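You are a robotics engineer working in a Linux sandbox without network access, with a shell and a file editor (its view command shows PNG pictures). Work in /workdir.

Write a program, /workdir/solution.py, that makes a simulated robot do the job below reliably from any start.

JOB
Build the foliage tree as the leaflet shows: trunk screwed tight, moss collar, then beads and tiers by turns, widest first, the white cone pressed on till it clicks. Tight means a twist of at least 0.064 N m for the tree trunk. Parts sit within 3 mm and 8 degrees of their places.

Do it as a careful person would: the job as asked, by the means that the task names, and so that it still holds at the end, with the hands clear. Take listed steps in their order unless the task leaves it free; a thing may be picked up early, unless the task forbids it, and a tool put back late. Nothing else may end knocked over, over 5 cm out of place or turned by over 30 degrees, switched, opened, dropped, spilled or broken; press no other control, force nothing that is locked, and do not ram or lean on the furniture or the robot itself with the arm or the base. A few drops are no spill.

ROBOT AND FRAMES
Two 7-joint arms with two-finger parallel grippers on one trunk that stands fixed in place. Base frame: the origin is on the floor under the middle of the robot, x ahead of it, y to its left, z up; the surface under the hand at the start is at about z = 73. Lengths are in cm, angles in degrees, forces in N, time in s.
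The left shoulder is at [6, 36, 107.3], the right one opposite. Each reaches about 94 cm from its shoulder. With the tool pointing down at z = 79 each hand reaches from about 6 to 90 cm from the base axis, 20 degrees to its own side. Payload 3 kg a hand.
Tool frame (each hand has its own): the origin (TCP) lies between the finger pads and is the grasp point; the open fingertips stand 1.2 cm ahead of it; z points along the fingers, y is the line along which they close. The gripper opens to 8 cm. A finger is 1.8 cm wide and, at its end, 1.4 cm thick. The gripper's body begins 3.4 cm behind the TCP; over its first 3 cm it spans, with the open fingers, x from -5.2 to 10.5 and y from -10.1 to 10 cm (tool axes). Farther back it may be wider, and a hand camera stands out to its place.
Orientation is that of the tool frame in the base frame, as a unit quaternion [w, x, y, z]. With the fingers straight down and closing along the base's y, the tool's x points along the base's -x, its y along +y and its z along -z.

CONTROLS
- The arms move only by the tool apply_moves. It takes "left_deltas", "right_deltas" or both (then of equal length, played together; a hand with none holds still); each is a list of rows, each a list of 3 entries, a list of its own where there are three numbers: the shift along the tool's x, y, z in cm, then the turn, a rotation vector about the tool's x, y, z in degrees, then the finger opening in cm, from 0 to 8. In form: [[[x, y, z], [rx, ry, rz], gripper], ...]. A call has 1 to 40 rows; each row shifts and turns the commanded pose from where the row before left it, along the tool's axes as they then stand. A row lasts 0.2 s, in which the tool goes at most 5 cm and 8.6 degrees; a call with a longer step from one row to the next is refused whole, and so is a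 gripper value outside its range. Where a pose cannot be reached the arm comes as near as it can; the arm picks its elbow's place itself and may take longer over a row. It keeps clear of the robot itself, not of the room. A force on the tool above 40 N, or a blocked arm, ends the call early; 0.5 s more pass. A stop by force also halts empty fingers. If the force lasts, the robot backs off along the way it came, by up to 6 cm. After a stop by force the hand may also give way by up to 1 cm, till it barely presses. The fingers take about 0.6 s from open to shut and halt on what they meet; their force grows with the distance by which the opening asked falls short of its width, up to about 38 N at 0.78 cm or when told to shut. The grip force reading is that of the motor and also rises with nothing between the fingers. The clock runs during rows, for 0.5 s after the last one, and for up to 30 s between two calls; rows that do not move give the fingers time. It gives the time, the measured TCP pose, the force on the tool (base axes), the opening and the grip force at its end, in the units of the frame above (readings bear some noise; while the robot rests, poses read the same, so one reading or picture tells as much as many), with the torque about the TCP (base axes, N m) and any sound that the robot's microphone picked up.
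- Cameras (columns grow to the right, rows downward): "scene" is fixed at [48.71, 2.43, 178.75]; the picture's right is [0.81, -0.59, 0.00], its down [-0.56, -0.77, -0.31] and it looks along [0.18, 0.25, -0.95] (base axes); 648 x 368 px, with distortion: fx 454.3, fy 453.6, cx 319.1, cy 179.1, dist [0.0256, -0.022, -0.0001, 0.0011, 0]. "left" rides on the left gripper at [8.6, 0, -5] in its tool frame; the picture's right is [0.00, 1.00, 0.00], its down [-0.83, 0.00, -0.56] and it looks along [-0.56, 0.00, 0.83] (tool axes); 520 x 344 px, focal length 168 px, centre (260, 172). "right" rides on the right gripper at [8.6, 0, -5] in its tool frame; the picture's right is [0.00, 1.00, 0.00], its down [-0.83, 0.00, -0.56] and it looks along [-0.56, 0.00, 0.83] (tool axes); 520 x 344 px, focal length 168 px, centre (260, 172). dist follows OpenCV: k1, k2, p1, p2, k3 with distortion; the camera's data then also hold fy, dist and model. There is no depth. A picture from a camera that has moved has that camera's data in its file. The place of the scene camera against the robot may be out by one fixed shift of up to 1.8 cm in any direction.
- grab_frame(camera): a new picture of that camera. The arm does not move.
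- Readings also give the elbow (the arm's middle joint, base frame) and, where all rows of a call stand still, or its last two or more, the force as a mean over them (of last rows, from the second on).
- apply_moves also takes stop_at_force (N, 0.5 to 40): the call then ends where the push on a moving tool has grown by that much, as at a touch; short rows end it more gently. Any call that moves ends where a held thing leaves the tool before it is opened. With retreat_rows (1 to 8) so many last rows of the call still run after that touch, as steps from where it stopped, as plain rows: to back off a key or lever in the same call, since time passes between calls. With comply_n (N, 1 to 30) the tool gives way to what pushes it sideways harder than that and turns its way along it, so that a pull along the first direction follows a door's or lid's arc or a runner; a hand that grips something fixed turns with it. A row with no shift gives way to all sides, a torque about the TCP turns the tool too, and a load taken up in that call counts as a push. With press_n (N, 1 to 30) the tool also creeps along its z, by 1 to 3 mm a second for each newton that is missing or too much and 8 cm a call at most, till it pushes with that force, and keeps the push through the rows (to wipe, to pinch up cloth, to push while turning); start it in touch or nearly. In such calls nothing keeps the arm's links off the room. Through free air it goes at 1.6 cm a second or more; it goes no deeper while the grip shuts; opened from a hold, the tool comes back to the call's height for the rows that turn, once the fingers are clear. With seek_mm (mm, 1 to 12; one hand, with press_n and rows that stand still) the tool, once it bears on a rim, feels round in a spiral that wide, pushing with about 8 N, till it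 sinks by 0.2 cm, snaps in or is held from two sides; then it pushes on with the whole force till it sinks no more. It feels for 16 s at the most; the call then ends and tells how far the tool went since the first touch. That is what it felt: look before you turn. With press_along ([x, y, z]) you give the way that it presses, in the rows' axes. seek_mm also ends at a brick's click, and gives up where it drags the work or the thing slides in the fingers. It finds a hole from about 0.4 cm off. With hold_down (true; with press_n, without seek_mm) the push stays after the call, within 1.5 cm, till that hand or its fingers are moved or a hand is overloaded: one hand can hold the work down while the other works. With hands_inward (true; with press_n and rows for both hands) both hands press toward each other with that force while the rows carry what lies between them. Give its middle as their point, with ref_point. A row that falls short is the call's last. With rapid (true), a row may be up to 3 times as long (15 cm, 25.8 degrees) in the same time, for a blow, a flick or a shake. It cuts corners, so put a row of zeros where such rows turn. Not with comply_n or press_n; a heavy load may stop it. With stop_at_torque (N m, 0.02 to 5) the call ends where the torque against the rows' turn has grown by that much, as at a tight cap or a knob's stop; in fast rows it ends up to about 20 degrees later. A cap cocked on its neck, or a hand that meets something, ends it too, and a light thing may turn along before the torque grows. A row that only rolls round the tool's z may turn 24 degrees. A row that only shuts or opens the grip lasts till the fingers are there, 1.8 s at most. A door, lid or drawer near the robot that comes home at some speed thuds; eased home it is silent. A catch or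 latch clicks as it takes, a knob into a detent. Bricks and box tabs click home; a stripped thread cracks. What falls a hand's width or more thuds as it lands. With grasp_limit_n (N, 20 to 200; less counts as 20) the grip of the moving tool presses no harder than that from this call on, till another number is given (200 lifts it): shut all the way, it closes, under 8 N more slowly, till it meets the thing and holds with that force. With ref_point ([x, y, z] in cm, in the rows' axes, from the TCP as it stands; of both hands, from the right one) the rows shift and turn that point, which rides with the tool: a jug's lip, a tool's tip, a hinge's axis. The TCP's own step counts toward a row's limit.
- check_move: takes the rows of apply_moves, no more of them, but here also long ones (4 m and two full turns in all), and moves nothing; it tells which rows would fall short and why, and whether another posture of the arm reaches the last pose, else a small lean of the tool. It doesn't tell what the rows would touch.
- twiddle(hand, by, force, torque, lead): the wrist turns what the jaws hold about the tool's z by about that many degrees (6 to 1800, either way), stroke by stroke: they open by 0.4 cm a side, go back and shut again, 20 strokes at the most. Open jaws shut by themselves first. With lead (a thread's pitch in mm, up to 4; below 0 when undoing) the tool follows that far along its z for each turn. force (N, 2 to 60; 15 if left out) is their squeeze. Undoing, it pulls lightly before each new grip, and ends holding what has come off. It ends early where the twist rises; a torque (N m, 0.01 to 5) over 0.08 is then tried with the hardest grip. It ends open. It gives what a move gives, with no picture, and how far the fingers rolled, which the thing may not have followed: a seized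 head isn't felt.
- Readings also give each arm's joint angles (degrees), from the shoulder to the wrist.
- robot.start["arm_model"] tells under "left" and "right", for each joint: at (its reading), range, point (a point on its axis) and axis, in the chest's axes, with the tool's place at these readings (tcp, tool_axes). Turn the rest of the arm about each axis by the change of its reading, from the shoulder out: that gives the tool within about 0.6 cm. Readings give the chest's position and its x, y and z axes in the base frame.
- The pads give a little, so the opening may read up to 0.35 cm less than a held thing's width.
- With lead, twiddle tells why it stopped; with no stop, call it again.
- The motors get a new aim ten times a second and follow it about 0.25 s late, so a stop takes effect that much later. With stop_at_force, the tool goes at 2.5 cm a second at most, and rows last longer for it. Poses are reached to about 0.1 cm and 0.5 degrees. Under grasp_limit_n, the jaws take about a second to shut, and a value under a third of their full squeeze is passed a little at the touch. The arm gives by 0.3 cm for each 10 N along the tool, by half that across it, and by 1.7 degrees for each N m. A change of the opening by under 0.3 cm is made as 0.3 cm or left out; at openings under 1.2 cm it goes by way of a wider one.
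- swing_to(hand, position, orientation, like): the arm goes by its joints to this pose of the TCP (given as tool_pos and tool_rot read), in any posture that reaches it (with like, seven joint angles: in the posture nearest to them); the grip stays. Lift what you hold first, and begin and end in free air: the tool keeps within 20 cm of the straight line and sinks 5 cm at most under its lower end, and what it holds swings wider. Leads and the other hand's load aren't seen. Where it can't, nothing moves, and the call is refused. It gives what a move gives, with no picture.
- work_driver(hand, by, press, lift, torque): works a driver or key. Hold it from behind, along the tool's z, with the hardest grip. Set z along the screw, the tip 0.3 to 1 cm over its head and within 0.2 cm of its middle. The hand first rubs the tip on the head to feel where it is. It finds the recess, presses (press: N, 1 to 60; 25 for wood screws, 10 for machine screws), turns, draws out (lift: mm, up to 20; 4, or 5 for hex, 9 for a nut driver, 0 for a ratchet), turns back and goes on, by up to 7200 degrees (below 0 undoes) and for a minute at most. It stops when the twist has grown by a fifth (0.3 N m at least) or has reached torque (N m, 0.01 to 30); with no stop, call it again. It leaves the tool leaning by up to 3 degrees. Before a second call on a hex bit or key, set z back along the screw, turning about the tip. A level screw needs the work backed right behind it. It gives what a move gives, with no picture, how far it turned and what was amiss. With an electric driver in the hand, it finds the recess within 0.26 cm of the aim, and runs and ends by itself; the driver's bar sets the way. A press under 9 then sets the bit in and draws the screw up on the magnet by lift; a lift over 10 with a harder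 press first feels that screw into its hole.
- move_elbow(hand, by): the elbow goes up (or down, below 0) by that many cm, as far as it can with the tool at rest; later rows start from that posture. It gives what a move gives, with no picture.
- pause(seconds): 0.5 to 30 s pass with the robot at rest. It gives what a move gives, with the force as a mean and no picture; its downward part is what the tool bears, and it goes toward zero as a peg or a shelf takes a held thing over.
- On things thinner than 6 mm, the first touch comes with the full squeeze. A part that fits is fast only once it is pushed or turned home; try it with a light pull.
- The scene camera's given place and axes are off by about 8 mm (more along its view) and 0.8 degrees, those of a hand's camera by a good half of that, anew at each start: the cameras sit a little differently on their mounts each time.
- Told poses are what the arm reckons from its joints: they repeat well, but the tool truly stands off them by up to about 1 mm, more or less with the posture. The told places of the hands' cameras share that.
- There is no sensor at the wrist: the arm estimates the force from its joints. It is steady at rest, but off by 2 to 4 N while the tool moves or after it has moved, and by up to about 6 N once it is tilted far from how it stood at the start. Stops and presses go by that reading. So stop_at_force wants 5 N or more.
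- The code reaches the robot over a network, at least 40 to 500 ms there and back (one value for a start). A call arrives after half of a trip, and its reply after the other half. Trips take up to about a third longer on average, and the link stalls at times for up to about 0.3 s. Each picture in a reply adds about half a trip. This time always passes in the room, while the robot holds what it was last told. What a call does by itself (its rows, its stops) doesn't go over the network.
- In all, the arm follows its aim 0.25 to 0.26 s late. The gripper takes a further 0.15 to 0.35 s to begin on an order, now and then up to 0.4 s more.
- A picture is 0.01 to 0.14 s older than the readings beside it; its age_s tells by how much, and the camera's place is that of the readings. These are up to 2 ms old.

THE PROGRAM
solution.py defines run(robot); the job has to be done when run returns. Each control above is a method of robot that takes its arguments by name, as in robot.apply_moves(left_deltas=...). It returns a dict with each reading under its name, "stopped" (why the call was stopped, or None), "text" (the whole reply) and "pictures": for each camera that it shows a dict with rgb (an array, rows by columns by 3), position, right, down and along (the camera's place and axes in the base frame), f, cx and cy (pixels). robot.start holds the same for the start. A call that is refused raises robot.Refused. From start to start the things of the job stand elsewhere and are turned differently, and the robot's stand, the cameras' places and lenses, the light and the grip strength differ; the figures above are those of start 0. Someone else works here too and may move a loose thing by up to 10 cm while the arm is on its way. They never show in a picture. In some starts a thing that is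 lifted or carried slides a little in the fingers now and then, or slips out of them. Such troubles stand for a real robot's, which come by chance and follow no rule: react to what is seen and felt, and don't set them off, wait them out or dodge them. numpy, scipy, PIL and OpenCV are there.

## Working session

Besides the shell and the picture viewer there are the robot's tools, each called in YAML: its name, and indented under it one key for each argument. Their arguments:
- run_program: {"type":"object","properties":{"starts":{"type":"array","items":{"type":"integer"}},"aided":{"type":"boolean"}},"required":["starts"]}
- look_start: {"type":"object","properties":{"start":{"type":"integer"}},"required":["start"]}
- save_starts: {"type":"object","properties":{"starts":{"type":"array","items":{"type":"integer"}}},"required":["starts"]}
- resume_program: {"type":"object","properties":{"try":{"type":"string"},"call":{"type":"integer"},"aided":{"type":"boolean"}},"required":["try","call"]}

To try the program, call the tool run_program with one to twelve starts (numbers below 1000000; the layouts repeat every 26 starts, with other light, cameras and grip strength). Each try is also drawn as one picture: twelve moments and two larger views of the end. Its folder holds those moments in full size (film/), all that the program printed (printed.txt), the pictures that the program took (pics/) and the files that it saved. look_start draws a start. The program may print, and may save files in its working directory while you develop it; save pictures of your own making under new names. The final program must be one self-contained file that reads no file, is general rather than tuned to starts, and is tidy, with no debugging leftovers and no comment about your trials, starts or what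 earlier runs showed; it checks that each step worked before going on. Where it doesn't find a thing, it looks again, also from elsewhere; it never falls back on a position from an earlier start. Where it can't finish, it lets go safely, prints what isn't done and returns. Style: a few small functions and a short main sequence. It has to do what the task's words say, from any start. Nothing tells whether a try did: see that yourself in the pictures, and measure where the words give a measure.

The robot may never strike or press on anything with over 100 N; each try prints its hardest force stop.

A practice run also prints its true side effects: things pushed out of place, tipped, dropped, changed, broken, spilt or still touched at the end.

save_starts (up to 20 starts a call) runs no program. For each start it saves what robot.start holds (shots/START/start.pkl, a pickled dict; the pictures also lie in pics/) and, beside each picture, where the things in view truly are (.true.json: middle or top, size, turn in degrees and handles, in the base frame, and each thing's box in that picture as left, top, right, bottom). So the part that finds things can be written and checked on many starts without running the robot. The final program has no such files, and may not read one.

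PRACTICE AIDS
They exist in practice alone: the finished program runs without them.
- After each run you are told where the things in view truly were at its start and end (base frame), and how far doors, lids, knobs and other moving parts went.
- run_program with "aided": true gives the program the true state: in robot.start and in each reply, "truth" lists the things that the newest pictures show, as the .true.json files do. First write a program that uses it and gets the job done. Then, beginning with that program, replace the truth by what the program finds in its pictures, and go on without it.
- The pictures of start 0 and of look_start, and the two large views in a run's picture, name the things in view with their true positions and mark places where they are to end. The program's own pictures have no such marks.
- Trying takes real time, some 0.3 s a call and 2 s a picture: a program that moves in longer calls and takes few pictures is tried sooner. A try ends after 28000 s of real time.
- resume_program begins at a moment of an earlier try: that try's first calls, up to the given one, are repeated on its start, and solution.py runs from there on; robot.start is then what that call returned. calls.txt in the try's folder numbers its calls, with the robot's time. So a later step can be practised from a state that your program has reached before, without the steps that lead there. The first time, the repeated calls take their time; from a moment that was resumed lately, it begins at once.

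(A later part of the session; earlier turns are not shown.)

```bash
cd /workdir; cat src/c_motion.py; cat src/z_debug.py
```

```text
# ------------------------------------------------------------------------------------------------------------- motion

# Balls that cover the arm. Forearm: along it from the wrist, sideways, radius. Hand: tool x, y, z, radius.
FOREARM = np.array([(0, 0, 5.6), (0, 4, 5.6), (0, 7.5, 5.6), (-5, 9.5, 3.5), (-9, 9, 3.5), (-13, 8.5, 3.5),
                    (-18, 5, 5), (-22, 0, 6), (-28, 0, 6), (-34, 0, 6)], float)
HAND = np.array([(0, 0, -24.5, 4.8), (0, 0, -20.7, 5), (0, 0, -16, 4.8), (0, 0, -13.5, 4.8), (0, 6.5, -13.5, 2.5),
                 (9.6, 0, -6.6, 2.2), (6, 0, -8.2, 1.5)]
                + [(0, y, z, r) for y in (-8, -5, -2, 2, 5, 8) for z, r in ((-5.7, 2.6), (-8, 3.2))])
YAWS = np.arange(-180, 180, 12.0)

# One of several tool poses offered: which, the room it leaves, the pose, and the joint angles high above it.
Stance = namedtuple("Stance", "index room pos rot posture")


def attitude(yaw, lean):
    """Tool axes for fingers down, the camera on the side yaw + 180, the hand leaning away from the camera's side."""
    angles = np.stack(np.broadcast_arrays(yaw, lean), -1)
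    return Rotation.from_euler("ZY", angles, degrees=True).as_matrix() @ np.diag([-1.0, 1.0, -1.0])


def tip_drop(rot):
    """How far the lowest edge of the fingertips lies under the TCP."""
    return 1.2 * np.abs(rot[..., 2, 2]) + 0.9 * np.abs(rot[..., 2, 0])


class Arm:
    """One arm: its readings, its kinematics and its moves in the base frame."""

    pos = property(lambda self: np.array(self.state[self.side + "_tool_pos"]))
    rot = property(lambda self: Rotation.from_quat(np.roll(self.state[self.side + "_tool_rot"], -1)).as_matrix())
    gap = property(lambda self: self.state[self.side + "_finger_gap"])
    joints = property(lambda self: np.array(self.state[self.side + "_joint angles"]))

    def __init__(self, robot, side):
        self.robot, self.side, self.state, self.opening = robot, side, robot.start, 8.0
        model, camera = robot.start["arm_model"][side], robot.start["pictures"][side]
        chest, axes = np.array(robot.start["chest position"]), np.array(robot.start["chest axes"])
        self.pivots, self.tcp0 = np.array(model["point"]) @ axes + chest, np.array(model["tcp"]) @ axes + chest
        self.axes0, self.rot0 = np.array(model["axis"]) @ axes, (np.array(model["tool_axes"]) @ axes).T
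        self.joints0, self.limits = np.array(model["at"]), np.array(model["range"])
        self.shoulder = self.pivots[1]
        turn = Rotation.from_matrix(self.rot.T @ np.transpose([camera[axis] for axis in ("right", "down", "along")]))
        self.mount = np.r_[(camera["position"] - self.pos) @ self.rot, turn.as_rotvec()]

    def forward(self, joints):
        """Joint pivots and axes, TCP and tool axes for many postures."""
        rot, shift, pivots, axes = np.tile(np.eye(3), (len(joints), 1, 1)), 0.0, [], []
        for pivot, axis, angle in zip(self.pivots, self.axes0, np.radians(joints - self.joints0).T):
            pivots.append(rot @ pivot + shift)
            axes.append(rot @ axis)
            rot = rot @ Rotation.from_rotvec(angle[:, None] * axis).as_matrix()
            shift = pivots[-1] - rot @ pivot
        return np.stack(pivots, 1), np.stack(axes, 1), rot @ self.tcp0 + shift, rot @ self.rot0

    def inverse(self, pos, rot, joints):
        """Postures near 'joints' for many poses, and how far each stays from the joint limits."""
        joints, mid = joints.copy(), self.limits[6].mean()
        for _ in range(16):
            pivots, axes, at, turned = self.forward(joints)
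            miss = np.c_[(pos - at) / 20, Rotation.from_matrix(rot @ turned.swapaxes(1, 2)).as_rotvec()]
            jac = np.concatenate([np.cross(axes, at[:, None] - pivots) / 20, axes], 2)
            step = (jac @ np.linalg.solve(jac.swapaxes(1, 2) @ jac + 0.002 * np.eye(6), miss[..., None]))[..., 0]
            joints += np.degrees(step / np.maximum(1, 2 * np.abs(step).max(1, keepdims=True)))
            joints[:, 3] = joints[:, 3].clip(30, 170)
            joints[:, 6] = (joints[:, 6] - mid + 180) % 360 - 180 + mid
        spare = np.minimum(joints - self.limits[:, 0], self.limits[:, 1] - joints).min(1)
        spare = np.minimum(spare, 1.5 * (joints[:, 3] - 33))
        return joints, np.where(np.linalg.norm(miss, axis=1) < 0.005, spare, -99)

    def clearance(self, joints, opening, columns, floor, wall):
        """The least gap between the arm and the columns (x, y, radius, top), the floor and the wall (a plane)."""
        pivots, axes, pos, rot = self.forward(joints)
        along = axes[:, 4] * np.sign(np.sum(axes[:, 4] * (pivots[:, 4] - pivots[:, 3]), 1))[:, None]
        fingers = [(0, s * (opening / 2 + y), z, r) for s in (-1, 1) for y, z, r in ((0.7, 0, 1), (1.6, -2.2, 1.2))]
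        hand, columns = np.r_[HAND, fingers], np.array(columns)
        balls = np.concatenate([pivots[:, None, 4] + FOREARM[:, :2] @ np.stack([along, -axes[:, 5]], 1),
                                pos[:, None] + hand[:, :3] @ rot.swapaxes(1, 2)], 1)
        out, over = apart(balls[:, :, None], columns) - columns[:, 2], balls[:, :, None, 2] - columns[:, 3]
        gap = (np.hypot(out.clip(0), over.clip(0)) + np.maximum(out, over).clip(None, 0)).min(2)
        gap[:, :-4] = np.minimum(gap[:, :-4], balls[:, :-4, 2] - floor + 1)
        gap = np.minimum(gap, balls @ wall[:3] + wall[3]) - np.r_[FOREARM[:, 2], hand[:, 3]]
        return np.minimum(gap[:, :-4].min(1), 1 + 3 * gap[:, -4:].min(1))  # the fingers need less room

    def plan(self, places, rots, cost, high, opening, *room):
        """The tool poses that the arm can come down to from the level 'high', as stances, best first."""
        index, elbow = np.repeat(np.arange(len(rots)), 3), np.tile([-35, 0, 35], len(rots))
        pos, rot, sense = places[index], rots[index], self.axes0[0, 2]
        heading, seed = bearing((pos - self.shoulder).T), np.tile([0.0, 45, 0, 90, 0, 40, 0], (len(index), 1))
        seed[:, 0], seed[:, 2] = sense * heading - 0.7 * elbow, elbow
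        seed[:, 6] = sense * (heading + 90 - bearing(rot[:, :, 1].T))
        low, spare_low = self.inverse(pos, rot, seed)
        above, spare = self.inverse(np.c_[pos[:, :2], np.full(len(pos), high)], rot, low)
        spare, gap = np.minimum(spare, spare_low), self.clearance(low, opening, *room)
        score = (np.minimum(gap, 3) + 0.1 * np.minimum(gap, 5) + 0.04 * np.minimum(spare, 25) - cost[index]
                 - 0.008 * np.abs(low[:, 2]) - 0.001 * np.abs(above - self.joints).max(1))
        return [Stance(index[i], gap[i], pos[i], rot[i], above[i]) for i in np.argsort(-score) if spare[i] > 8 and gap[i] > 0.8]

    def rows(self, rows, **options):
        self.state = self.robot.apply_moves(**{self.side + "_deltas": rows}, **options)
        return self.state["stopped"]

    def move(self, pos, rot=None, step=3.5, **options):
        """Go straight to a pose, 'step' cm a row. Returns why it stopped short, or None."""
        start, shift = self.rot, pos - self.pos
        turn = Rotation.from_matrix(start.T @ (start if rot is None else rot)).as_rotvec()
        n = int(max(1, np.ceil(np.linalg.norm(shift) / step), np.ceil(np.degrees(np.linalg.norm(turn)) / 7)))
        rows = [[((start @ Rotation.from_rotvec(turn * i / n).as_matrix()).T @ shift / n).tolist(),
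                 np.degrees(turn / n).tolist(), float(self.opening)] for i in range(n)]
        return next(filter(None, (self.rows(rows[i:i + 40], **options) for i in range(0, n, 40))), None)

    def go(self, pos, rot=None):
        """A move among the things, which ends at any touch."""
        require(not self.move(pos, rot, stop_at_force=12), self.state["stopped"])

    def rise(self, level):
        require(self.pos[2] > level - 1 or not self.move(np.r_[self.pos[:2], level]), self.state["stopped"])

    def feel(self, drop, step=0.25, force=6):
        """Go down slowly till the hand or its load touches."""
        return self.move(self.pos - drop * UP, step=step, stop_at_force=force)

    def rest(self):
        self.state = self.robot.pause(seconds=0.5)

    def settle(self, pos, rot, point=np.zeros(3)):
        """Bring a point of the tool to pos as exactly as the arm can."""
        for turn in (rot, None):
            self.go(pos - (self.rot if turn is None else turn) @ point, turn)
            self.rest()
            if apart(self.pos + self.rot @ point, pos) < 0.07:
                break

    def swing(self, stance, high):
        """Rise to the level 'high' and go over to above the stance."""
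        self.rise(high)
        self.state = self.robot.swing_to(hand=self.side, position=[*stance.pos[:2].tolist(), float(high)], like=stance.posture.tolist(),
                                         orientation=np.roll(Rotation.from_matrix(stance.rot).as_quat(), 1).tolist())
        require(not self.state["stopped"], self.state["stopped"])

    def grip(self, opening):
        self.opening = min(opening, 8)
        self.rows([[[0, 0, 0], [0, 0, 0], float(self.opening)]])

    def look(self):
        self.rest()
        return View(self.robot.grab_frame(camera=self.side)["pictures"][self.side], self.pos, self.rot, self.mount)




# ---------------------------------------------------------------- development logging
import pickle as _pickle, sys as _sys, time as _time, traceback as _tb
np.set_printoptions(precision=2, suppress=True, linewidth=200)
_LINES = []
_NAMES = {"moss collar": "moss collar", "spacer bead": "bead", "white cone topper": "white cone", "tree trunk": "trunk", "concrete tree base": "base",
          **{k + " tier": k + " tier" for k in ("widest", "wide", "middle", "narrow", "narrowest")}}
def note(*a):
    _LINES.append(' '.join(map(str, a)))
def _where():
    f = _sys._getframe(2); out = []
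    while f:
        n = f.f_code.co_name
        if n in vars(Job) and n != 'advance' or n == 'solve_mount': out.append(n)
        f = f.f_back
    return '/'.join(out[::-1])
class Logged:
    def __init__(s, robot):
        s.r = robot; s.start = robot.start; s.Refused = robot.Refused; s.last = robot.start; s.log = []; s.n = 0; s.fits = []
        s.truth = robot.start.get('truth')
    def __getattr__(s, name):
        def f(**kw):
            s.n += 1
            try: r = getattr(s.r, name)(**kw)
            except s.Refused as e:
                note(f'  #{s.n} {name} REFUSED {e}'); raise
            if r.get('truth') is not None: s.truth = r['truth']
            if name == 'grab_frame':
                p = r['pictures'][kw['camera']]
                s.log.append(dict(n=s.n, tag=_where(), cam=kw['camera'], done=JOB.done, mount=JOB.arm.mount, floor=JOB.floor, held=JOB.held and (JOB.held.kind.name, JOB.held.ends),
                                  pic={k: (cv2.imencode('.png', v)[1] if k == 'rgb' else v) for k, v in p.items()},
                                  state={k: v for k, v in s.last.items() if k not in ('pictures', 'truth', 'text', 'arm_model')}, truth=r.get('truth')))
            elif name != 'check_move':
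                s.last = r
                extra = [l for l in r['text'].split('\n') if not l.startswith(('left', 'right', 'chest', 'clock', 'truth', 'stops so far'))]
                h = 'right' if 'right_deltas' in kw or kw.get('hand') == 'right' else 'left'
                note(f"  #{s.n} {r['clock']:.0f}s {name[:5]} {_where()[-24:]} {r[h+'_tool_pos']} gap {r[h+'_finger_gap']} F {r[h+'_force']} q {[round(a) for a in r[h+'_joint angles']]}", ' | '.join(e[:70] for e in extra))
            return r
        return f
    def save(s):
        open('notes.txt', 'w').write('\n'.join(_LINES) + '\n')
        _pickle.dump(dict(log=s.log, fits=s.fits, start={k: v for k, v in s.start.items() if k != 'pictures'}), open('log.pkl', 'wb'))
def _true(kind, near):
    c = [t for t in LOG.truth or [] if _NAMES.get(t['name']) == kind.name]
    if not c: return ''
    t = min(c, key=lambda t: np.linalg.norm(np.array(t['centre']) - near.ends.mean(0)))
    return f"err {(near.ends.mean(0) - t['centre'])[:2]} top {near.ends[:, 2].max() - t['foot_top_z'][1]:.2f} tilt {t['tilt']}"
_fit = fit
def fit(views, part, *a, **k):
    p, sc = _fit(views, part, *a, **k); w = _where()
    if 'solve_mount' not in w:
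        note(f'FIT {w} {p.kind.name} pic{len(LOG.log) - 1} score {sc:.2f} foot {p.foot} moved {p.foot - part.foot} axis {p.axis}', _true(p.kind, p))
        LOG.fits.append(dict(tag=w, pic=len(LOG.log) - 1, views=len(views), kind=p.kind.name, start=part.ends, ends=p.ends, score=sc))
    return p, sc
_solve = solve_mount
def solve_mount(views, target, mount):
    m, w = _solve(views, target, mount); note('MOUNT', m[:3], np.degrees(m[3:] - mount[3:]), 'worst %.1f' % w, 'floor %.2f' % target.foot[2]); return m, w
def _wrap(name, after=None):
    old = getattr(Job, name)
    def new(self, *a, **k):
        r = old(self, *a, **k)
        if after: after(self, a, r)
        return r
    setattr(Job, name, new)
_init = Job.__init__
def _new_init(self, robot):
    global JOB
    JOB = self; _init(self, robot)
Job.__init__ = _new_init
_wrap('spot', lambda j, a, r: _SPOTS.append(f'{a[0].name[:9]}({r[0][0]:.1f},{r[0][1]:.1f}):{r[2]:.2f}'))
_SPOTS = []
_wrap('survey', lambda j, a, r: (note(f'SURVEY done={j.done} pic{len(LOG.log) - 1}', *_SPOTS), _SPOTS.clear()))
_wrap('find_board', lambda j, a, r: note('BOARD', j.middle, j.half, j.ahead, j.wood))
_wrap('choose', lambda j, a, r: note('CHOOSE', a[0].kind.name, a[0].foot, '->', a[1].foot, r and f'room {r.room:.1f} z {r.rot[:, 2]} q {r.posture.round()}'))
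_wrap('lower', lambda j, a, r: note('LOWERED', a[0].kind.name, j.load.foot, 'goal', a[0].foot))
_print = print
def print(*a):
    note('PRINT', *a); _print(f'[{LOG.n}]', *a)
_run = run
def run(robot):
    global LOG
    LOG = Logged(robot); t = _time.process_time()
    try: _run(LOG)
    except Exception: note(_tb.format_exc()); raise
    finally: note('CPU', _time.process_time() - t); LOG.save()
```

```bash
cd /workdir; cat -n src/d_job.py | sed -n 1,330p
```

```text
     1	# ------------------------------------------------------------------------------------------------------------ the job
     2	
     3	AROUND = [np.zeros(2)] + [r * np.array([np.cos(a), np.sin(a)]) for r, n in ((0.16, 6), (0.32, 9))
     4	                          for a in np.linspace(0, 2 * np.pi, n, endpoint=False)]
     5	
     6	
     7	def grips(part):
     8	    """The TCP places and tool axes that hold the part, and a cost for each."""
     9	    kind = part.kind
    10	    if part.stands:
    11	        yaws, leans, point = YAWS, np.arange(-10, 41, 10), part.foot + kind.tips * part.axis
    12	    else:
    13	        yaws, leans = bearing(part.axis) + np.array([0, 180, -30, 30, 150, 210]), np.arange(-30, 51, 10)
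    14	        point = part.foot + min(kind.tips + 1.5, kind.height - 0.6) * part.axis - min(kind.radius - 0.2, 0.8) * UP
    15	    yaw, lean = (a.ravel() for a in np.meshgrid(yaws, leans))
    16	    rots = attitude(yaw, lean)
    17	    cost = 0.025 * np.abs(lean - (0 if kind is TRUNK else 15)) + 2 * np.abs(part.axis @ rots)[:, 1] * (not part.stands)
    18	    return point + tip_drop(rots)[:, None] * UP, rots, cost
    19	
    20	
    21	def in_tool(part, pos, rot):
    22	    return Part(part.kind, (part.ends - pos) @ rot)
    23	
    24	
    25	class Job:
    26	    """What is known of the board and the parts, and the steps of the work."""
    27	
    28	    high = property(lambda self: self.floor + 29)
    29	    seat = property(lambda self: self.tree(self.done + 1)[-1])
    30	    load = property(lambda self: Part(self.held.kind, self.arm.pos + self.held.ends @ self.arm.rot.T))
    31	    holding = property(lambda self: self.held is not None and self.arm.gap > 0.6 * self.held.kind.width)
    32	
    33	    def __init__(self, robot):
    34	        self.robot, self.arm, self.done = robot, Arm(robot, "left"), 0
    35	        self.floor, self.wall, self.ahead = BOARD_TOP, np.array([0, 0, 0, 99]), np.array([1.0, 0, 0])
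    36	        self.middle = self.half = self.wood = self.base = self.holder = self.held = self.source = None
    37	        self.views, self.loose, self.fixed, self.calibrated = [], [], [(0, 0, 0, 0)], False
    38	
    39	    def tree(self, count):
    40	        """The base and the first 'count' parts at their places."""
    41	        parts, level = [Part.at(BASE, np.r_[self.base, self.floor])], self.floor + BASE.height
    42	        for kind in ORDER[:count]:
    43	            parts.append(Part.at(kind, np.r_[self.base, level]))
    44	            level += kind.height * (kind is not TRUNK)
    45	        return parts
    46	
    47	    def plan(self, places, rots, cost, opening, things):
    48	        columns = self.fixed + [column for thing in things for column in thing.columns()]
    49	        return self.arm.plan(places, rots, cost, self.high, opening, columns, self.floor, self.wall)
    50	
    51	    def others(self, part, built=None):
    52	        return [other for other in self.loose if other is not part] + self.tree(self.done if built is None else built)
    53	
    54	    # Looking
    55	
    56	    def hover(self, pos, lean, things=()):
    57	        """Bring the empty hand to pos, the fingers pointing down and away from the robot."""
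    58	        rots = attitude(YAWS, lean)
    59	        stances = self.plan(np.tile(pos, (len(rots), 1)), rots, -4 * rots[:, :, 2] @ self.ahead / np.sin(np.radians(lean)), 8, things)
    60	        require(stances, "the arm can't get to where it would look from")
    61	        self.arm.swing(stances[0], self.high)
    62	
    63	    def look_down(self, middle):
    64	        self.hover(np.r_[middle[:2], self.high] - 14 * self.ahead, 30)
    65	        return self.arm.look()
    66	
    67	    def look_twice(self):
    68	        """Two views, from left and right of where the hand is."""
    69	        pos, rot, views = self.arm.pos, self.arm.rot, []
    70	        for side in (-4, 4):
    71	            self.arm.go(pos + side * rot[:, 1], rot)
    72	            views.append(self.arm.look())
    73	        return views
    74	
    75	    def find_board(self):
    76	        """The board is the largest patch of light wood; the leaflet stands behind it and leans back."""
    77	        for aim in self.arm.shoulder + [(66, -10, 0), (66, -45, 0), (60, 25, 0)]:
    78	            for _ in range(3):
    79	                view, grid = self.look_down(aim), chart(aim, (40, 60), self.floor)
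    80	                tone = view.read(view.tone, grid)
    81	                wood = (np.linalg.norm((tone - WOOD) * [1, 1, 0.3], axis=2) < 0.33) & (view.read(view.open, grid) > 0.9)
    82	                count, patches = cv2.connectedComponents(cv2.morphologyEx(np.uint8(wood), cv2.MORPH_OPEN, np.ones((5, 5))))
    83	                patch = patches == 1 + np.argmax(np.bincount(patches.ravel(), minlength=2)[1:])
    84	                if patch.sum() * PITCH ** 2 < 400:
    85	                    break
    86	                corners = cv2.boxPoints(cv2.minAreaRect(np.float32(grid[patch][:, :2])))
    87	                short, long = sorted(np.diff(corners[:3], axis=0), key=np.linalg.norm)
    88	                self.middle, self.half = np.r_[corners.mean(0), 0], np.linalg.norm([short, long], axis=1) / 2
    89	                self.ahead, self.wood = np.r_[unit(short) * np.sign(short[0]), 0], np.median(tone[patch], 0)
    90	                if apart(aim, self.middle) < 4:
    91	                    normal = 0.45 * UP - 0.89 * self.ahead
    92	                    self.wall = np.r_[normal, -normal @ (self.middle + (self.half[0] + 2) * self.ahead + (self.floor - 1) * UP)]
    93	                    return
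    94	                aim = self.middle
    95	        self.middle = None
    96	        raise Setback("the board is not in sight")
    97	
    98	    def margin(self, points):
    99	        """How far inside the board's edge the points lie."""
   100	        return np.min(self.half - np.abs((points - self.middle) @ np.c_[self.ahead, np.cross(UP, self.ahead)]), -1)
   101	
   102	    def spot(self, kind, levels, span=0.0, near=None):
   103	        """The likeliest place for a thing of this kind (lying, with span) in the overhead views, its heading and its likeness."""
   104	        grid = chart(self.middle, np.abs(np.c_[self.ahead, np.cross(UP, self.ahead)][:2]) @ self.half + 8, self.floor)
   105	        taken = sum(apart(grid, other.foot) < (other.kind.radius if kind in TIERS else 2) for other in self.loose)
   106	        doubt = 0.2 * (self.margin(grid) < 0) + 0.5 * taken + (near is not None and apart(grid, near) > 11)
   107	        headings = np.arange(0, 180 if span else 1, 10)
   108	        score = np.mean([[likeness(self.views, kind, grid + level * UP, span, heading) - doubt
   109	                          for heading in headings] for level in levels], 0)
   110	        i, row, column = np.unravel_index(score.argmax(), score.shape)
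   111	        return grid[row, column], headings[i], score.max()
   112	
   113	    def hide(self, columns):
   114	        for view in self.views:
   115	            for x, y, radius, top in columns:
   116	                view.hide(x, y, radius + 0.5, top, self.floor)
   117	
   118	    def survey(self):
   119	        """Look over the whole board for the tree and the parts that are still loose."""
   120	        along = 0.55 * self.half[1] * np.cross(UP, self.ahead)
   121	        self.views, self.loose = [self.look_down(self.middle + side * along) for side in (0, 1, -1)], []
   122	        for view in self.views:
   123	            view.name_colours(self.wood)
   124	        crown, level = (CROWN, 6.5) if TIERS[0] in ORDER[:self.done] else (BASE, 3.7)
   125	        foot, _, score = self.spot(crown, [level], near=self.base)
   126	        require(score > 0.4, "the tree's base is not in sight")
   127	        if self.base is None or apart(foot, self.base) > 1.5:
   128	            self.base = foot[:2]
   129	        if not self.done:
   130	            self.find_trunk()
   131	        self.hide([column for part in self.others(None) for column in part.columns()] + self.fixed[1:])
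   132	        for kind in sorted(ORDER[max(1, self.done):], key=lambda kind: -kind.radius):
   133	            foot, _, score = self.spot(kind, [1.2 if kind in TIERS else 0.7])
   134	            if score > 0.33:
   135	                self.loose.append(Part.at(kind, foot + kind.rest * UP))
   136	                self.hide([(*foot[:2], 0.8, self.floor + 2)] if kind in TIERS else [])
   137	
   138	    def find_trunk(self):
   139	        """The trunk stands in its holder or on the base, or else it lies somewhere."""
   140	        foot = self.spot(TRUNK, range(5, 15))[0]
   141	        upright = Part.at(TRUNK, foot + (BASE.height + 0.4) * UP * (apart(foot, self.base) < 2))
   142	        trunk, score = fit(self.views, upright, 1.5 * LEVEL)
   143	        if score < 0.45:
   144	            middle, heading, _ = self.spot(TRUNK, [1, 2.5], span=7)
   145	            axis = attitude(heading, 0)[:, 0]
   146	            lying = (Part.at(TRUNK, middle + 2 * UP - TRUNK.height / 2 * way, way) for way in (axis, -axis))
   147	            trunk, score = max((fit(self.views, part, 1.5 * np.eye(3), 4 * np.eye(3)) for part in lying), key=lambda each: each[1])
   148	        require(score > 0.4, "the trunk is not in sight")
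   149	        if self.holder is None and trunk.stands:
   150	            self.holder, self.fixed = foot, self.fixed + [(*foot[:2], 3, self.floor + HOLDER)]
   151	        self.loose.append(trunk)
   152	
   153	    def examine(self, part):
   154	        """How a loose part stands or lies, from the overhead views."""
   155	        kind, shifts = part.kind, [*LEVEL, 1.5 * UP]
   156	        if kind is TRUNK:
   157	            return part
   158	        found = [fit(self.views, part, shifts)]
   159	        if kind in (BEAD, CONE) and found[0][1] < 0.45:
   160	            for axis in attitude(np.arange(0, 360, 30), 0)[:, :, 0]:
   161	                lying = Part.at(kind, part.foot + kind.radius * UP - kind.height / 2 * axis, axis)
   162	                found.append(fit(self.views, lying, shifts, [kind.height / 3 * np.cross(UP, axis)]))
   163	        best = max(found, key=lambda each: each[1])[0]
   164	        raised = best.foot[2] - part.foot[2]
   165	        best = Part(kind, best.ends - raised * UP * (best.stands and abs(raised) < 0.6))
   166	        self.loose = [best if other is part else other for other in self.loose]
   167	        return best
   168	
   169	    def calibrate(self):
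   170	        """Feel the board's level beside the collar, and find the camera's mount from views of it from two sides."""
   171	        collar = next((part for part in self.loose if part.kind is COLLAR), None)
   172	        require(collar, "the moss collar is not in sight")
   173	        things = [Part(part.kind._replace(radius=part.kind.radius + 5 * (part.kind is TRUNK)), part.ends) for part in self.others(collar)]
   174	        collar = fit(self.views, collar, [*(1.5 * LEVEL), 3 * UP])[0]
   175	        places, rots, _ = grips(collar)
   176	        stances = self.plan(places, rots, 3 * np.abs(rots[:, 2, 0]), 8, things)
   177	        opposite = [stance for stance in stances if stance.rot[:, 1] @ stances[0].rot[:, 1] < -0.9]
   178	        require(opposite, "there is no room to look round the moss collar")
   179	        views = []
   180	        for stance in (stances[0], opposite[0]):
   181	            self.arm.swing(stance, self.high)
   182	            for side, rise in ((0, 16), (-5, 7), (5, 7), (0, 3)):
   183	                self.arm.go(stance.pos + side * stance.rot[:, 1] + rise * UP, stance.rot)
   184	                views.append(self.arm.look())
   185	        require(self.arm.feel(5, step=0.15), "the fingers did not find the board")
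   186	        self.arm.rest()
   187	        floor = self.arm.pos[2] - tip_drop(self.arm.rot)
   188	        self.arm.rise(self.arm.pos[2] + 5)
   189	        mount, worst = solve_mount(views, Part.at(COLLAR, np.r_[collar.foot[:2], floor]), self.arm.mount)
   190	        require(worst < 6, "the views of the moss collar disagree")
   191	        self.arm.mount, self.floor, self.calibrated = mount, floor, True
   192	
   193	    def sight_tree(self):
   194	        """Measure where the trunk stands. Returns the two views of the tree."""
   195	        tip = Part(TIP, self.tree(1)[1].ends)
   196	        self.hover(tip.ends[1] + 4 * UP, 15, self.others(None))
   197	        self.arm.go(tip.ends[1] + 4 * UP)
   198	        views = self.look_twice()
   199	        tip, score = fit(views, tip, 1.2 * LEVEL)
   200	        if self.done < len(ORDER) - 1:
   201	            require(score > 0.45, "the trunk is not standing on the base")
   202	            self.base = tip.foot[:2]
   203	        return views
   204	
   205	    # Handling
   206	
   207	    def deliveries(self, held, rot, goal, things):
   208	        """The stances that bring a part, held with the tool axes rot, to its goal."""
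   209	        if goal.stands:
   210	            yaws, rot = YAWS, Rotation.align_vectors(UP, rot @ held.axis)[0].as_matrix() @ rot
   211	        else:
   212	            yaws = bearing(goal.axis) - bearing(rot @ held.axis) + np.array([-20, 0, 20])
   213	        rots = Rotation.from_rotvec(np.outer(yaws, UP), degrees=True).as_matrix() @ rot
   214	        return self.plan(goal.foot - rots @ held.foot, rots, np.zeros(len(rots)), held.kind.width + 1.2, things)
   215	
   216	    def choose(self, part, goal, things):
   217	        """A stance in which to take the part so that it can be brought to its goal, or None."""
   218	        for stance in self.plan(*grips(part), part.kind.width + 1.6, self.others(part))[:40:3]:
   219	            held = in_tool(part, stance.pos, stance.rot)
   220	            righted = goal.stands and not part.stands
   221	            if not (righted and (abs(held.axis[1]) > 0.2 or held.axis[2] > 0.1)) and self.deliveries(held, stance.rot, goal, things):
   222	                return stance
   223	
   224	    def take(self, part, stance):
   225	        """Look at the part from close by and grip it."""
   226	        arm, kind = self.arm, part.kind
   227	        arm.swing(stance, self.high)
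   228	        arm.go(stance.pos + (7 if kind is TRUNK else 4.5) * UP, stance.rot)
   229	        views = self.look_twice() if kind is TRUNK and part.stands else [arm.look()]
   230	        part, score = fit(views, part, 0.8 * LEVEL, () if part.stands else [0.6 * np.cross(UP, part.axis)])
   231	        require(score > 0.42, f"the {kind.name} has gone from its place")
   232	        pos, rot = (each[stance.index] for each in grips(part)[:2])
   233	        arm.opening = min(8, kind.width + 1.6)
   234	        arm.settle(pos + (3 if kind is TRUNK else 1.2) * UP, rot)
   235	        arm.feel(arm.pos[2] - pos[2], step=0.3)
   236	        require(arm.pos[2] - pos[2] < 0.5, f"the fingers landed on something by the {kind.name}")
   237	        arm.grip(0)
   238	        require(-0.6 < arm.gap - kind.width < 0.3, f"the fingers missed the {kind.name}")
   239	        self.source, self.held = part, Part(kind, in_tool(part, arm.pos, arm.rot).ends * [1, 0, 1])
   240	
   241	    def carry(self, goal, level, things):
   242	        """Bring the held part's foot over its goal, to the level given."""
   243	        stances = self.deliveries(self.held, self.arm.rot, goal, things)
   244	        require(stances, f"the {goal.kind.name} can't be brought to its place")
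   245	        self.arm.swing(stances[0], self.high)
   246	        self.arm.go(stances[0].pos + (level - goal.foot[2]) * UP, stances[0].rot)
   247	
   248	    def check_hold(self, shifts=(), tilts=()):
   249	        """See how the held part has slid or tipped in the fingers. Returns the view."""
   250	        view = self.arm.look()
   251	        load, score = fit([view], self.load, shifts, tilts, pivot=0.83)
   252	        require(score > 0.3, f"the {load.kind.name} sits badly in the fingers")
   253	        self.held = in_tool(load, self.arm.pos, self.arm.rot)
   254	        return view
   255	
   256	    def slid(self, drop):
   257	        self.held = Part(self.held.kind, self.held.ends - drop * self.arm.rot[2])
   258	
   259	    def lower(self, goal, rim, passed):
   260	        """Lower the held part from over a rim to its goal, feeling round till its foot gets under the level 'passed'."""
   261	        rot, level = Rotation.align_vectors(goal.axis, self.load.axis)[0].as_matrix() @ self.arm.rot, rim + 0.6
   262	        for offset in AROUND:
   263	            self.arm.settle(np.r_[goal.foot[:2] + offset, level], rot, self.held.foot)
   264	            self.arm.feel(level - goal.foot[2], step=0.2)
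   265	            require(self.holding, f"the {goal.kind.name} slipped out")
   266	            if self.load.foot[2] < passed:
   267	                return
   268	            level = self.load.foot[2] + 0.4
   269	        raise Setback(f"the {goal.kind.name} does not go on")
   270	
   271	    def release(self):
   272	        """Let go, rise clear and open wide."""
   273	        self.arm.grip(self.held.kind.width + 1.4 if self.held else max(self.arm.opening, self.arm.gap + 1.4))
   274	        self.held = None
   275	        self.arm.move(np.r_[self.arm.pos[:2], min(self.high, self.arm.pos[2] + 6)])
   276	        self.arm.opening = 8
   277	
   278	    def set_down(self, goal):
   279	        """Put the held part on the board, or the trunk into its holder."""
   280	        level = goal.foot[2]
   281	        self.carry(goal, level + HOLDER + 1.5, self.others(None))
   282	        if goal.kind is TRUNK and goal.stands:
   283	            self.lower(goal, level + HOLDER + 0.5, level + 1.5)
   284	        else:
   285	            self.arm.feel(HOLDER + 1.7)
   286	        self.release()
   287	
   288	    def free_places(self, part):
   289	        """Places on the board, well clear of the tree and all else, those nearest the shoulder first."""
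   290	        grid = chart(self.middle, (50, 50), self.floor)[::6, ::6].reshape(-1, 3)
   291	        size = part.kind.radius if part.stands else part.kind.height / 2
   292	        columns = np.array(self.fixed + [column for other in self.others(part) for column in other.columns()])
   293	        free = (apart(grid[:, None], columns) - columns[:, 2]).min(1) > size + 4
   294	        grid = grid[free & (self.margin(grid) > size + 3) & (apart(grid, self.base) > size + 17)]
   295	        return grid[np.argsort(apart(grid, self.arm.shoulder))]
   296	
   297	    def relocate(self, part):
   298	        """Move a part to where it is easy to take; one that lies is turned with its top toward the arm."""
   299	        kind = part.kind
   300	        for place in self.free_places(part)[:40:4]:
   301	            axis = UP if part.stands else unit((self.arm.shoulder - place) * [1, 1, 0])
   302	            goal = Part.at(kind, place + (kind.rest * UP if part.stands else kind.radius * UP - kind.height / 2 * axis), axis)
   303	            stance = self.choose(part, goal, self.others(part))
   304	            if stance:
   305	                self.take(part, stance)
   306	                self.loose = [other for other in self.loose if other is not part]
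   307	                return self.set_down(goal)
   308	        raise Setback(f"the {kind.name} is out of the hand's reach")
   309	
   310	    def cramped(self):
   311	        """A part that can be taken now, but hardly once the tree stands."""
   312	        rings = [part for part in self.loose if part.kind is not TRUNK]
   313	        for part in rings:
   314	            built = max(i for i, kind in enumerate(ORDER) if kind is part.kind)
   315	            now, later = (self.plan(*grips(part), part.kind.width + 1.6, things) for things in
   316	                          (self.others(part), [other for other in rings if other is not part] + self.tree(built)))
   317	            if now and not (later and later[0].room > 2):
   318	                return part
   319	
   320	    # Building
   321	
   322	    def advance(self):
   323	        """Look over the board and do the next thing."""
   324	        if self.middle is None:
   325	            self.find_board()
   326	        self.survey()
   327	        if not self.calibrated:
   328	            return self.calibrate()
   329	        cramped = None if self.done else self.cramped()
   330	        if cramped:
```

```bash
cd /workdir; cat -n src/d_job.py | sed -n 330,700p
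```

```text
   330	        if cramped:
   331	            return self.relocate(self.examine(cramped))
   332	        seat, tip = self.seat, self.floor + BASE.height + TRUNK.height
   333	        kind = seat.kind
   334	        goal = Part.at(kind, np.r_[self.base, seat.foot[2] - 0.2 if kind in (TRUNK, CONE) else
   335	                                   max(seat.foot[2] + 0.25, tip - 3.9 - kind.tips)])
   336	        parts = sorted((part for part in self.loose if part.kind is kind), key=lambda part: apart(part.foot, self.base))
   337	        require(parts, f"the {kind.name} is not in sight")
   338	        if kind is TRUNK and parts[0].stands and apart(parts[0].foot, self.base) < 2:
   339	            return self.screw_trunk()
   340	        for part in map(self.examine, parts):
   341	            things = [other for other in self.others(part) if other.kind is not TRUNK]
   342	            stance = self.choose(part, goal, things)
   343	            if stance:
   344	                self.take(part, stance)
   345	                self.loose = [other for other in self.loose if other is not part]
   346	                return (self.stand_trunk if kind is TRUNK else self.mount_part)(goal, things)
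   347	        self.relocate(part)
   348	
   349	    def stand_trunk(self, goal, things):
   350	        """Feel the base's top with the trunk's foot, then stand it on the stud."""
   351	        arm, top = self.arm, self.floor + BASE.height
   352	        self.carry(goal, top + STUD + 2.5, things)
   353	        arm.go(arm.pos + 3 * arm.rot[:, 1])
   354	        require(arm.feel(STUD + 3.2, step=0.2) and self.holding, "the trunk's foot does not find the base")
   355	        arm.rest()
   356	        self.slid(self.load.foot[2] - top)
   357	        arm.go(arm.pos + (STUD + 0.8) * UP)
   358	        base, score = fit([self.check_hold(tilts=LEVEL)], self.tree(0)[0], 1.2 * LEVEL)
   359	        require(score > 0.35, "the base has gone from its place")
   360	        self.base = base.foot[:2]
   361	        self.lower(Part.at(TRUNK, np.r_[self.base, goal.foot[2]]), top + STUD, top + STUD - 0.5)
   362	        self.release()
   363	
   364	    def screw_trunk(self):
   365	        arm = self.arm
   366	        self.sight_tree()
   367	        pos = np.r_[self.base, self.floor + BASE.height + 13]
   368	        stance = self.plan(np.tile(pos, (len(YAWS), 1)), attitude(YAWS, 0), 0 * YAWS, 4, self.tree(0))[0]
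   369	        arm.swing(stance, self.high)
   370	        arm.settle(pos + 4 * UP, stance.rot)
   371	        arm.settle(pos, stance.rot)
   372	        for _ in range(4):
   373	            arm.state = self.robot.twiddle(hand=arm.side, by=1800, force=15, torque=0.11, lead=1.25)
   374	            if arm.state["stopped"]:
   375	                break
   376	        tight = "torque asked" in (arm.state["stopped"] or "")
   377	        self.release()
   378	        require(tight, "the trunk does not get tight")
   379	        self.sight_tree()
   380	        self.done += 1
   381	
   382	    def mount_part(self, goal, things):
   383	        """Thread a ring onto the trunk and let it slide home, or press the cone on."""
   384	        arm, kind, shoulder = self.arm, goal.kind, self.floor + BASE.height + SHOULDER
   385	        pin = shoulder + TRUNK.height - SHOULDER
   386	        self.carry(goal, pin + 2.5, things)
   387	        self.slid(0.4)
   388	        self.check_hold(shifts=[0.9 * UP, 0.6 * np.cross(UP, arm.rot[:, 1])])
   389	        self.lower(goal, pin, shoulder + (0.6 if kind is CONE else -0.6))
   390	        if kind is CONE:
   391	            arm.feel(1.5, step=0.1, force=25)
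   392	            require("snap" in arm.state["text"], "the cone does not click")
   393	        else:
   394	            fit([arm.look()], Part(TIP, self.tree(1)[1].ends), 0.4 * LEVEL)
   395	        self.release()
   396	        fit(self.sight_tree(), self.seat, [1.5 * UP])
   397	        self.done += 1
   398	
   399	    def recover(self):
   400	        """Put back what the hand still holds, and get it free."""
   401	        try:
   402	            if self.holding:
   403	                self.set_down(self.source)
   404	        except (Setback, self.robot.Refused):
   405	            self.arm.feel(self.arm.pos[2] - self.floor, step=0.5)
   406	        self.release()
   407	
   408	
   409	def run(robot):
   410	    idle, job = Arm(robot, "right"), Job(robot)
   411	    idle.move(idle.shoulder + [36, -6, 1])
   412	    tries, complaint = 0, ""
   413	    while job.done < len(ORDER) and tries < 12:
   414	        done = job.done
   415	        try:
   416	            job.advance()
   417	        except (Setback, robot.Refused) as trouble:
   418	            complaint = str(trouble)
   419	            print("Setback:", complaint)
   420	            job.recover()
   421	        tries = 0 if job.done > done else tries + 1
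   422	    job.arm.move(np.r_[job.arm.pos[:2], job.high + 4])
   423	    job.arm.move(job.arm.shoulder + [42, 6, 1])
   424	    left = ", ".join(kind.name for kind in ORDER[job.done:])
   425	    print(f"Not done ({complaint}): {left}." if left else "The tree is built.")
```

View /workdir/start0/pics/000_scene.png

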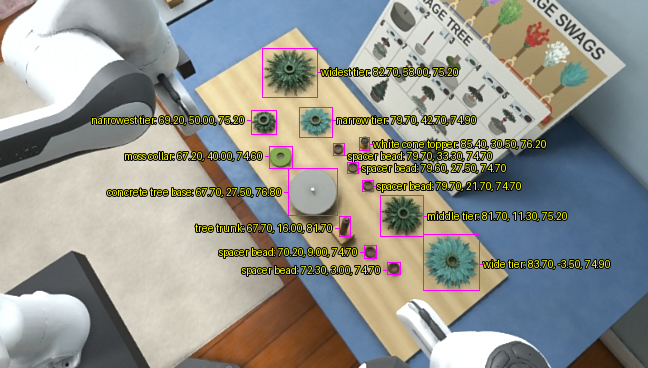

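```bash
cd /workdir; cat dev/rep.py dev/samples.py dev/n.sh; ls runs/015_start105 runs/015_start105/film; ls pics | head -50
```

```text
import pickle,glob,cv2,numpy as np,sys,types
sys.path.insert(0,'/workdir/dev')
from logs import show
from scipy.spatial.transform import Rotation
np.set_printoptions(precision=2,suppress=True,linewidth=200)
S=types.ModuleType('S'); sys.modules['S']=S
exec(compile(''.join(open(f).read() for f in sorted(glob.glob('/workdir/src/[a-d]_*.py'))),'S','exec'),S.__dict__)
NAMES = {"moss collar": "moss collar", "spacer bead": "bead", "white cone topper": "white cone", "tree trunk": "trunk", "concrete tree base": "base",
          **{k + " tier": k + " tier" for k in ("widest", "wide", "middle", "narrow", "narrowest")}}
KINDS={k.name:k for k in (S.BASE,)+S.ORDER}
def load(run):
    d=pickle.load(open(sorted(glob.glob(f'/workdir/runs/*{run}*/log.pkl'))[-1],'rb'))
    for e in d['log']:
        e['pic']['rgb']=cv2.imdecode(e['pic']['rgb'],cv2.IMREAD_COLOR)
        h='left'
        e['pos']=np.array(e['state'][h+'_tool_pos']); e['rot']=Rotation.from_quat(np.roll(e['state'][h+'_tool_rot'],-1)).as_matrix(); e['gap']=e['state'][h+'_finger_gap']
        e['things']=[dict(kind=NAMES[t['name']],p=np.array(t['centre']),tilt=t['tilt'],z=t['foot_top_z'],yaw=t['yaw']) for t in e['truth'] or [] if t['name'] in NAMES]
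    return d
def view(e,mount=None): return S.View(e['pic'],e['pos'],e['rot'],e['mount'] if mount is None else mount)
PAL=np.array([(230,200,150),(120,100,80),(60,110,200),(150,255,0),(0,120,0),(0,220,200),(170,170,170),(130,50,0),(255,200,0),(255,0,255),(255,255,255)],np.uint8)
def draw(rgb,v,part,col=(255,0,0),sc=1):
    off,lev,w=S.strokes(part,v.eye)
    px=v.project(part.foot+lev*(part.ends[1]-part.foot)+off)
    for l,ww in zip(px,w):
        for a,b,x in zip(l[:-1],l[1:],ww):
            if x>0: cv2.circle(rgb,tuple(int(round(c*16)) for c in ((a+b)/2+0.5)*sc-0.5),12,col,-1,cv2.LINE_AA,4)
    return rgb
def zoom(e,v,parts,half=60,sc=3,cols=((255,0,0),(0,0,255),(255,255,0))):
    im=cv2.resize(e['pic']['rgb'],None,fx=sc,fy=sc,interpolation=cv2.INTER_CUBIC)
    for p,c in zip(parts,cols): draw(im,v,p,c,sc)
    c=(v.project(parts[0].ends.mean(0))*sc).astype(int)
    im=cv2.copyMakeBorder(im,*[half*sc]*4,cv2.BORDER_CONSTANT)
    return im[max(c[1],0):c[1]+2*half*sc,max(c[0],0):c[0]+2*half*sc]
def fake_job(d,e):
    st=pickle.load(open('/workdir/shots/1/start.pkl','rb'))
    st={**st,**d['start']}
    r=types.SimpleNamespace(start={**pickle.load(open('/workdir/shots/1/start.pkl','rb'))})
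    j=S.Job(r); j.arm.state=e['state']; j.arm.mount=e['mount']; j.floor=e['floor']; j.done=e['done']
    j.middle,j.half=np.array([76.2,27.5,0]),np.array([16,41.]); 
    n=0.45*S.UP-0.89*j.ahead; j.wall=np.r_[n,-n@(j.middle+(j.half[0]+2)*j.ahead+(j.floor-1)*S.UP)]
    return j
def wood_of(e):
    v=view(e); g=S.chart((76.2,27.5),(15,40),74.1); t=v.read(v.tone,g)
    m=(np.linalg.norm((t-S.WOOD)*[1,1,.3],axis=2)<0.33)&(v.read(v.open,g)>.9)
    return np.median(t[m],0)
def survey(d,i,verbose=True):
    L=d['log']; j=fake_job(d,L[i]); j.wood=wood_of(L[1]); it=iter(L[i-2:i+1])
    if j.done: j.base=np.array([67.7,27.5]); j.holder=np.array([67.7,16,74.1]); j.fixed+=[(67.7,16,3,77.1)]
    j.look_down=lambda m: view(next(it))
    sp=j.spot; out=[]
    def spot(k,*a,**kw):
        r=sp(k,*a,**kw); out.append(f'{k.name[:9]}({r[0][0]:.1f},{r[0][1]:.1f}):{r[2]:.2f}'); return r
    j.spot=spot; j.survey()
    if verbose: print(*out)
    return j
def old(run):
    """views of an 011 run, with the mount solved from the low views"""
    import logs
    L=logs.load(run); H=[e for e in L if e['cam']=='left']
    e=H[0]; p=e['pic']
    m0=np.r_[(p['position']-e['pos'])@e['rot'],Rotation.from_matrix(e['rot'].T@np.transpose([p[a] for a in ('right','down','along')])).as_rotvec()]
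    for e in H:
        e['mount']=m0
        for t in e['things']: t['kind']={'collar':'moss collar','topper':'white cone','widest':'widest tier','wide':'wide tier','middle':'middle tier','narrow':'narrow tier','narrowest':'narrowest tier'}.get(t['kind'],t['kind'])
    low=[e for e in H if e['tag'].startswith('low')]
    c=[t for t in low[0]['things'] if t['kind']=='moss collar'][0]
    m,w=S.solve_mount([view(e) for e in low],S.Part.at(S.COLLAR,np.r_[c['p'][:2],74.1]),m0)
    for e in H: e['mount']=m
    return H,w
import sys; sys.path.insert(0,'/workdir/dev')
from rep import *
def samples(runs):
    out=[]
    for r in runs:
        d=load(r); L=d['log']
        for f in d['fits']:
            e=L[f['pic']]; k=KINDS[f['kind']]
            if not any(x in f['tag'] for x in ('check_hold','take')) or k is S.TRUNK: continue
            c=[t for t in e['things'] if t['kind']==k.name]
            if not c: continue
            t=min(c,key=lambda t:np.linalg.norm(t['p']-f['start'][0]))
            true=np.r_[t['p'][:2],t['z'][1]-k.height-k.radius*np.radians(t['tilt'])*0.5]
            if np.linalg.norm(true-f['start'][0])>2: continue
            hold='check_hold' in f['tag']
            v=view(e); v.tone=v.tone.astype(np.float32)
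            out.append(dict(run=r,pic=f['pic'],kind=k,hold=hold,v=v,true=true,start=f['start']+(0.4*S.UP if hold else 0),tilt=t['tilt']))
    return out
#!/bin/bash
# n.sh RUN from to [all]
f=$(ls -d /workdir/runs/*$1*|tail -1)/notes.txt
awk -v a=${2:-0} -v b=${3:-99999} -v all=${4:-0} '/^  #/{n=substr($1,2)+0} n>=a&&n<=b{ if ($0 ~ /^  #/ && !all && $0 !~ /stopped|heard|REFUSED/) next; print}' $f | sed 's/(left hand): the force on the tool changed by as muc/touch/; s/ q \[[^]]*\] stopped/ stopped/' | cut -c1-${W:-230}
runs/015_start105:
calls.txt
film
film.png
log.pkl
notes.txt
pics
printed.txt
solution.py

runs/015_start105/film:
00_0s.png
01_40s.png
02_99s.png
03_154s.png
04_220s.png
05_330s.png
06_573s.png
07_792s.png
08_978s.png
09_1142s.png
10_1406s.png
11_1612s.png
leaf.png
m0.png
m1.png
m2.png
v.png
v2.png
```

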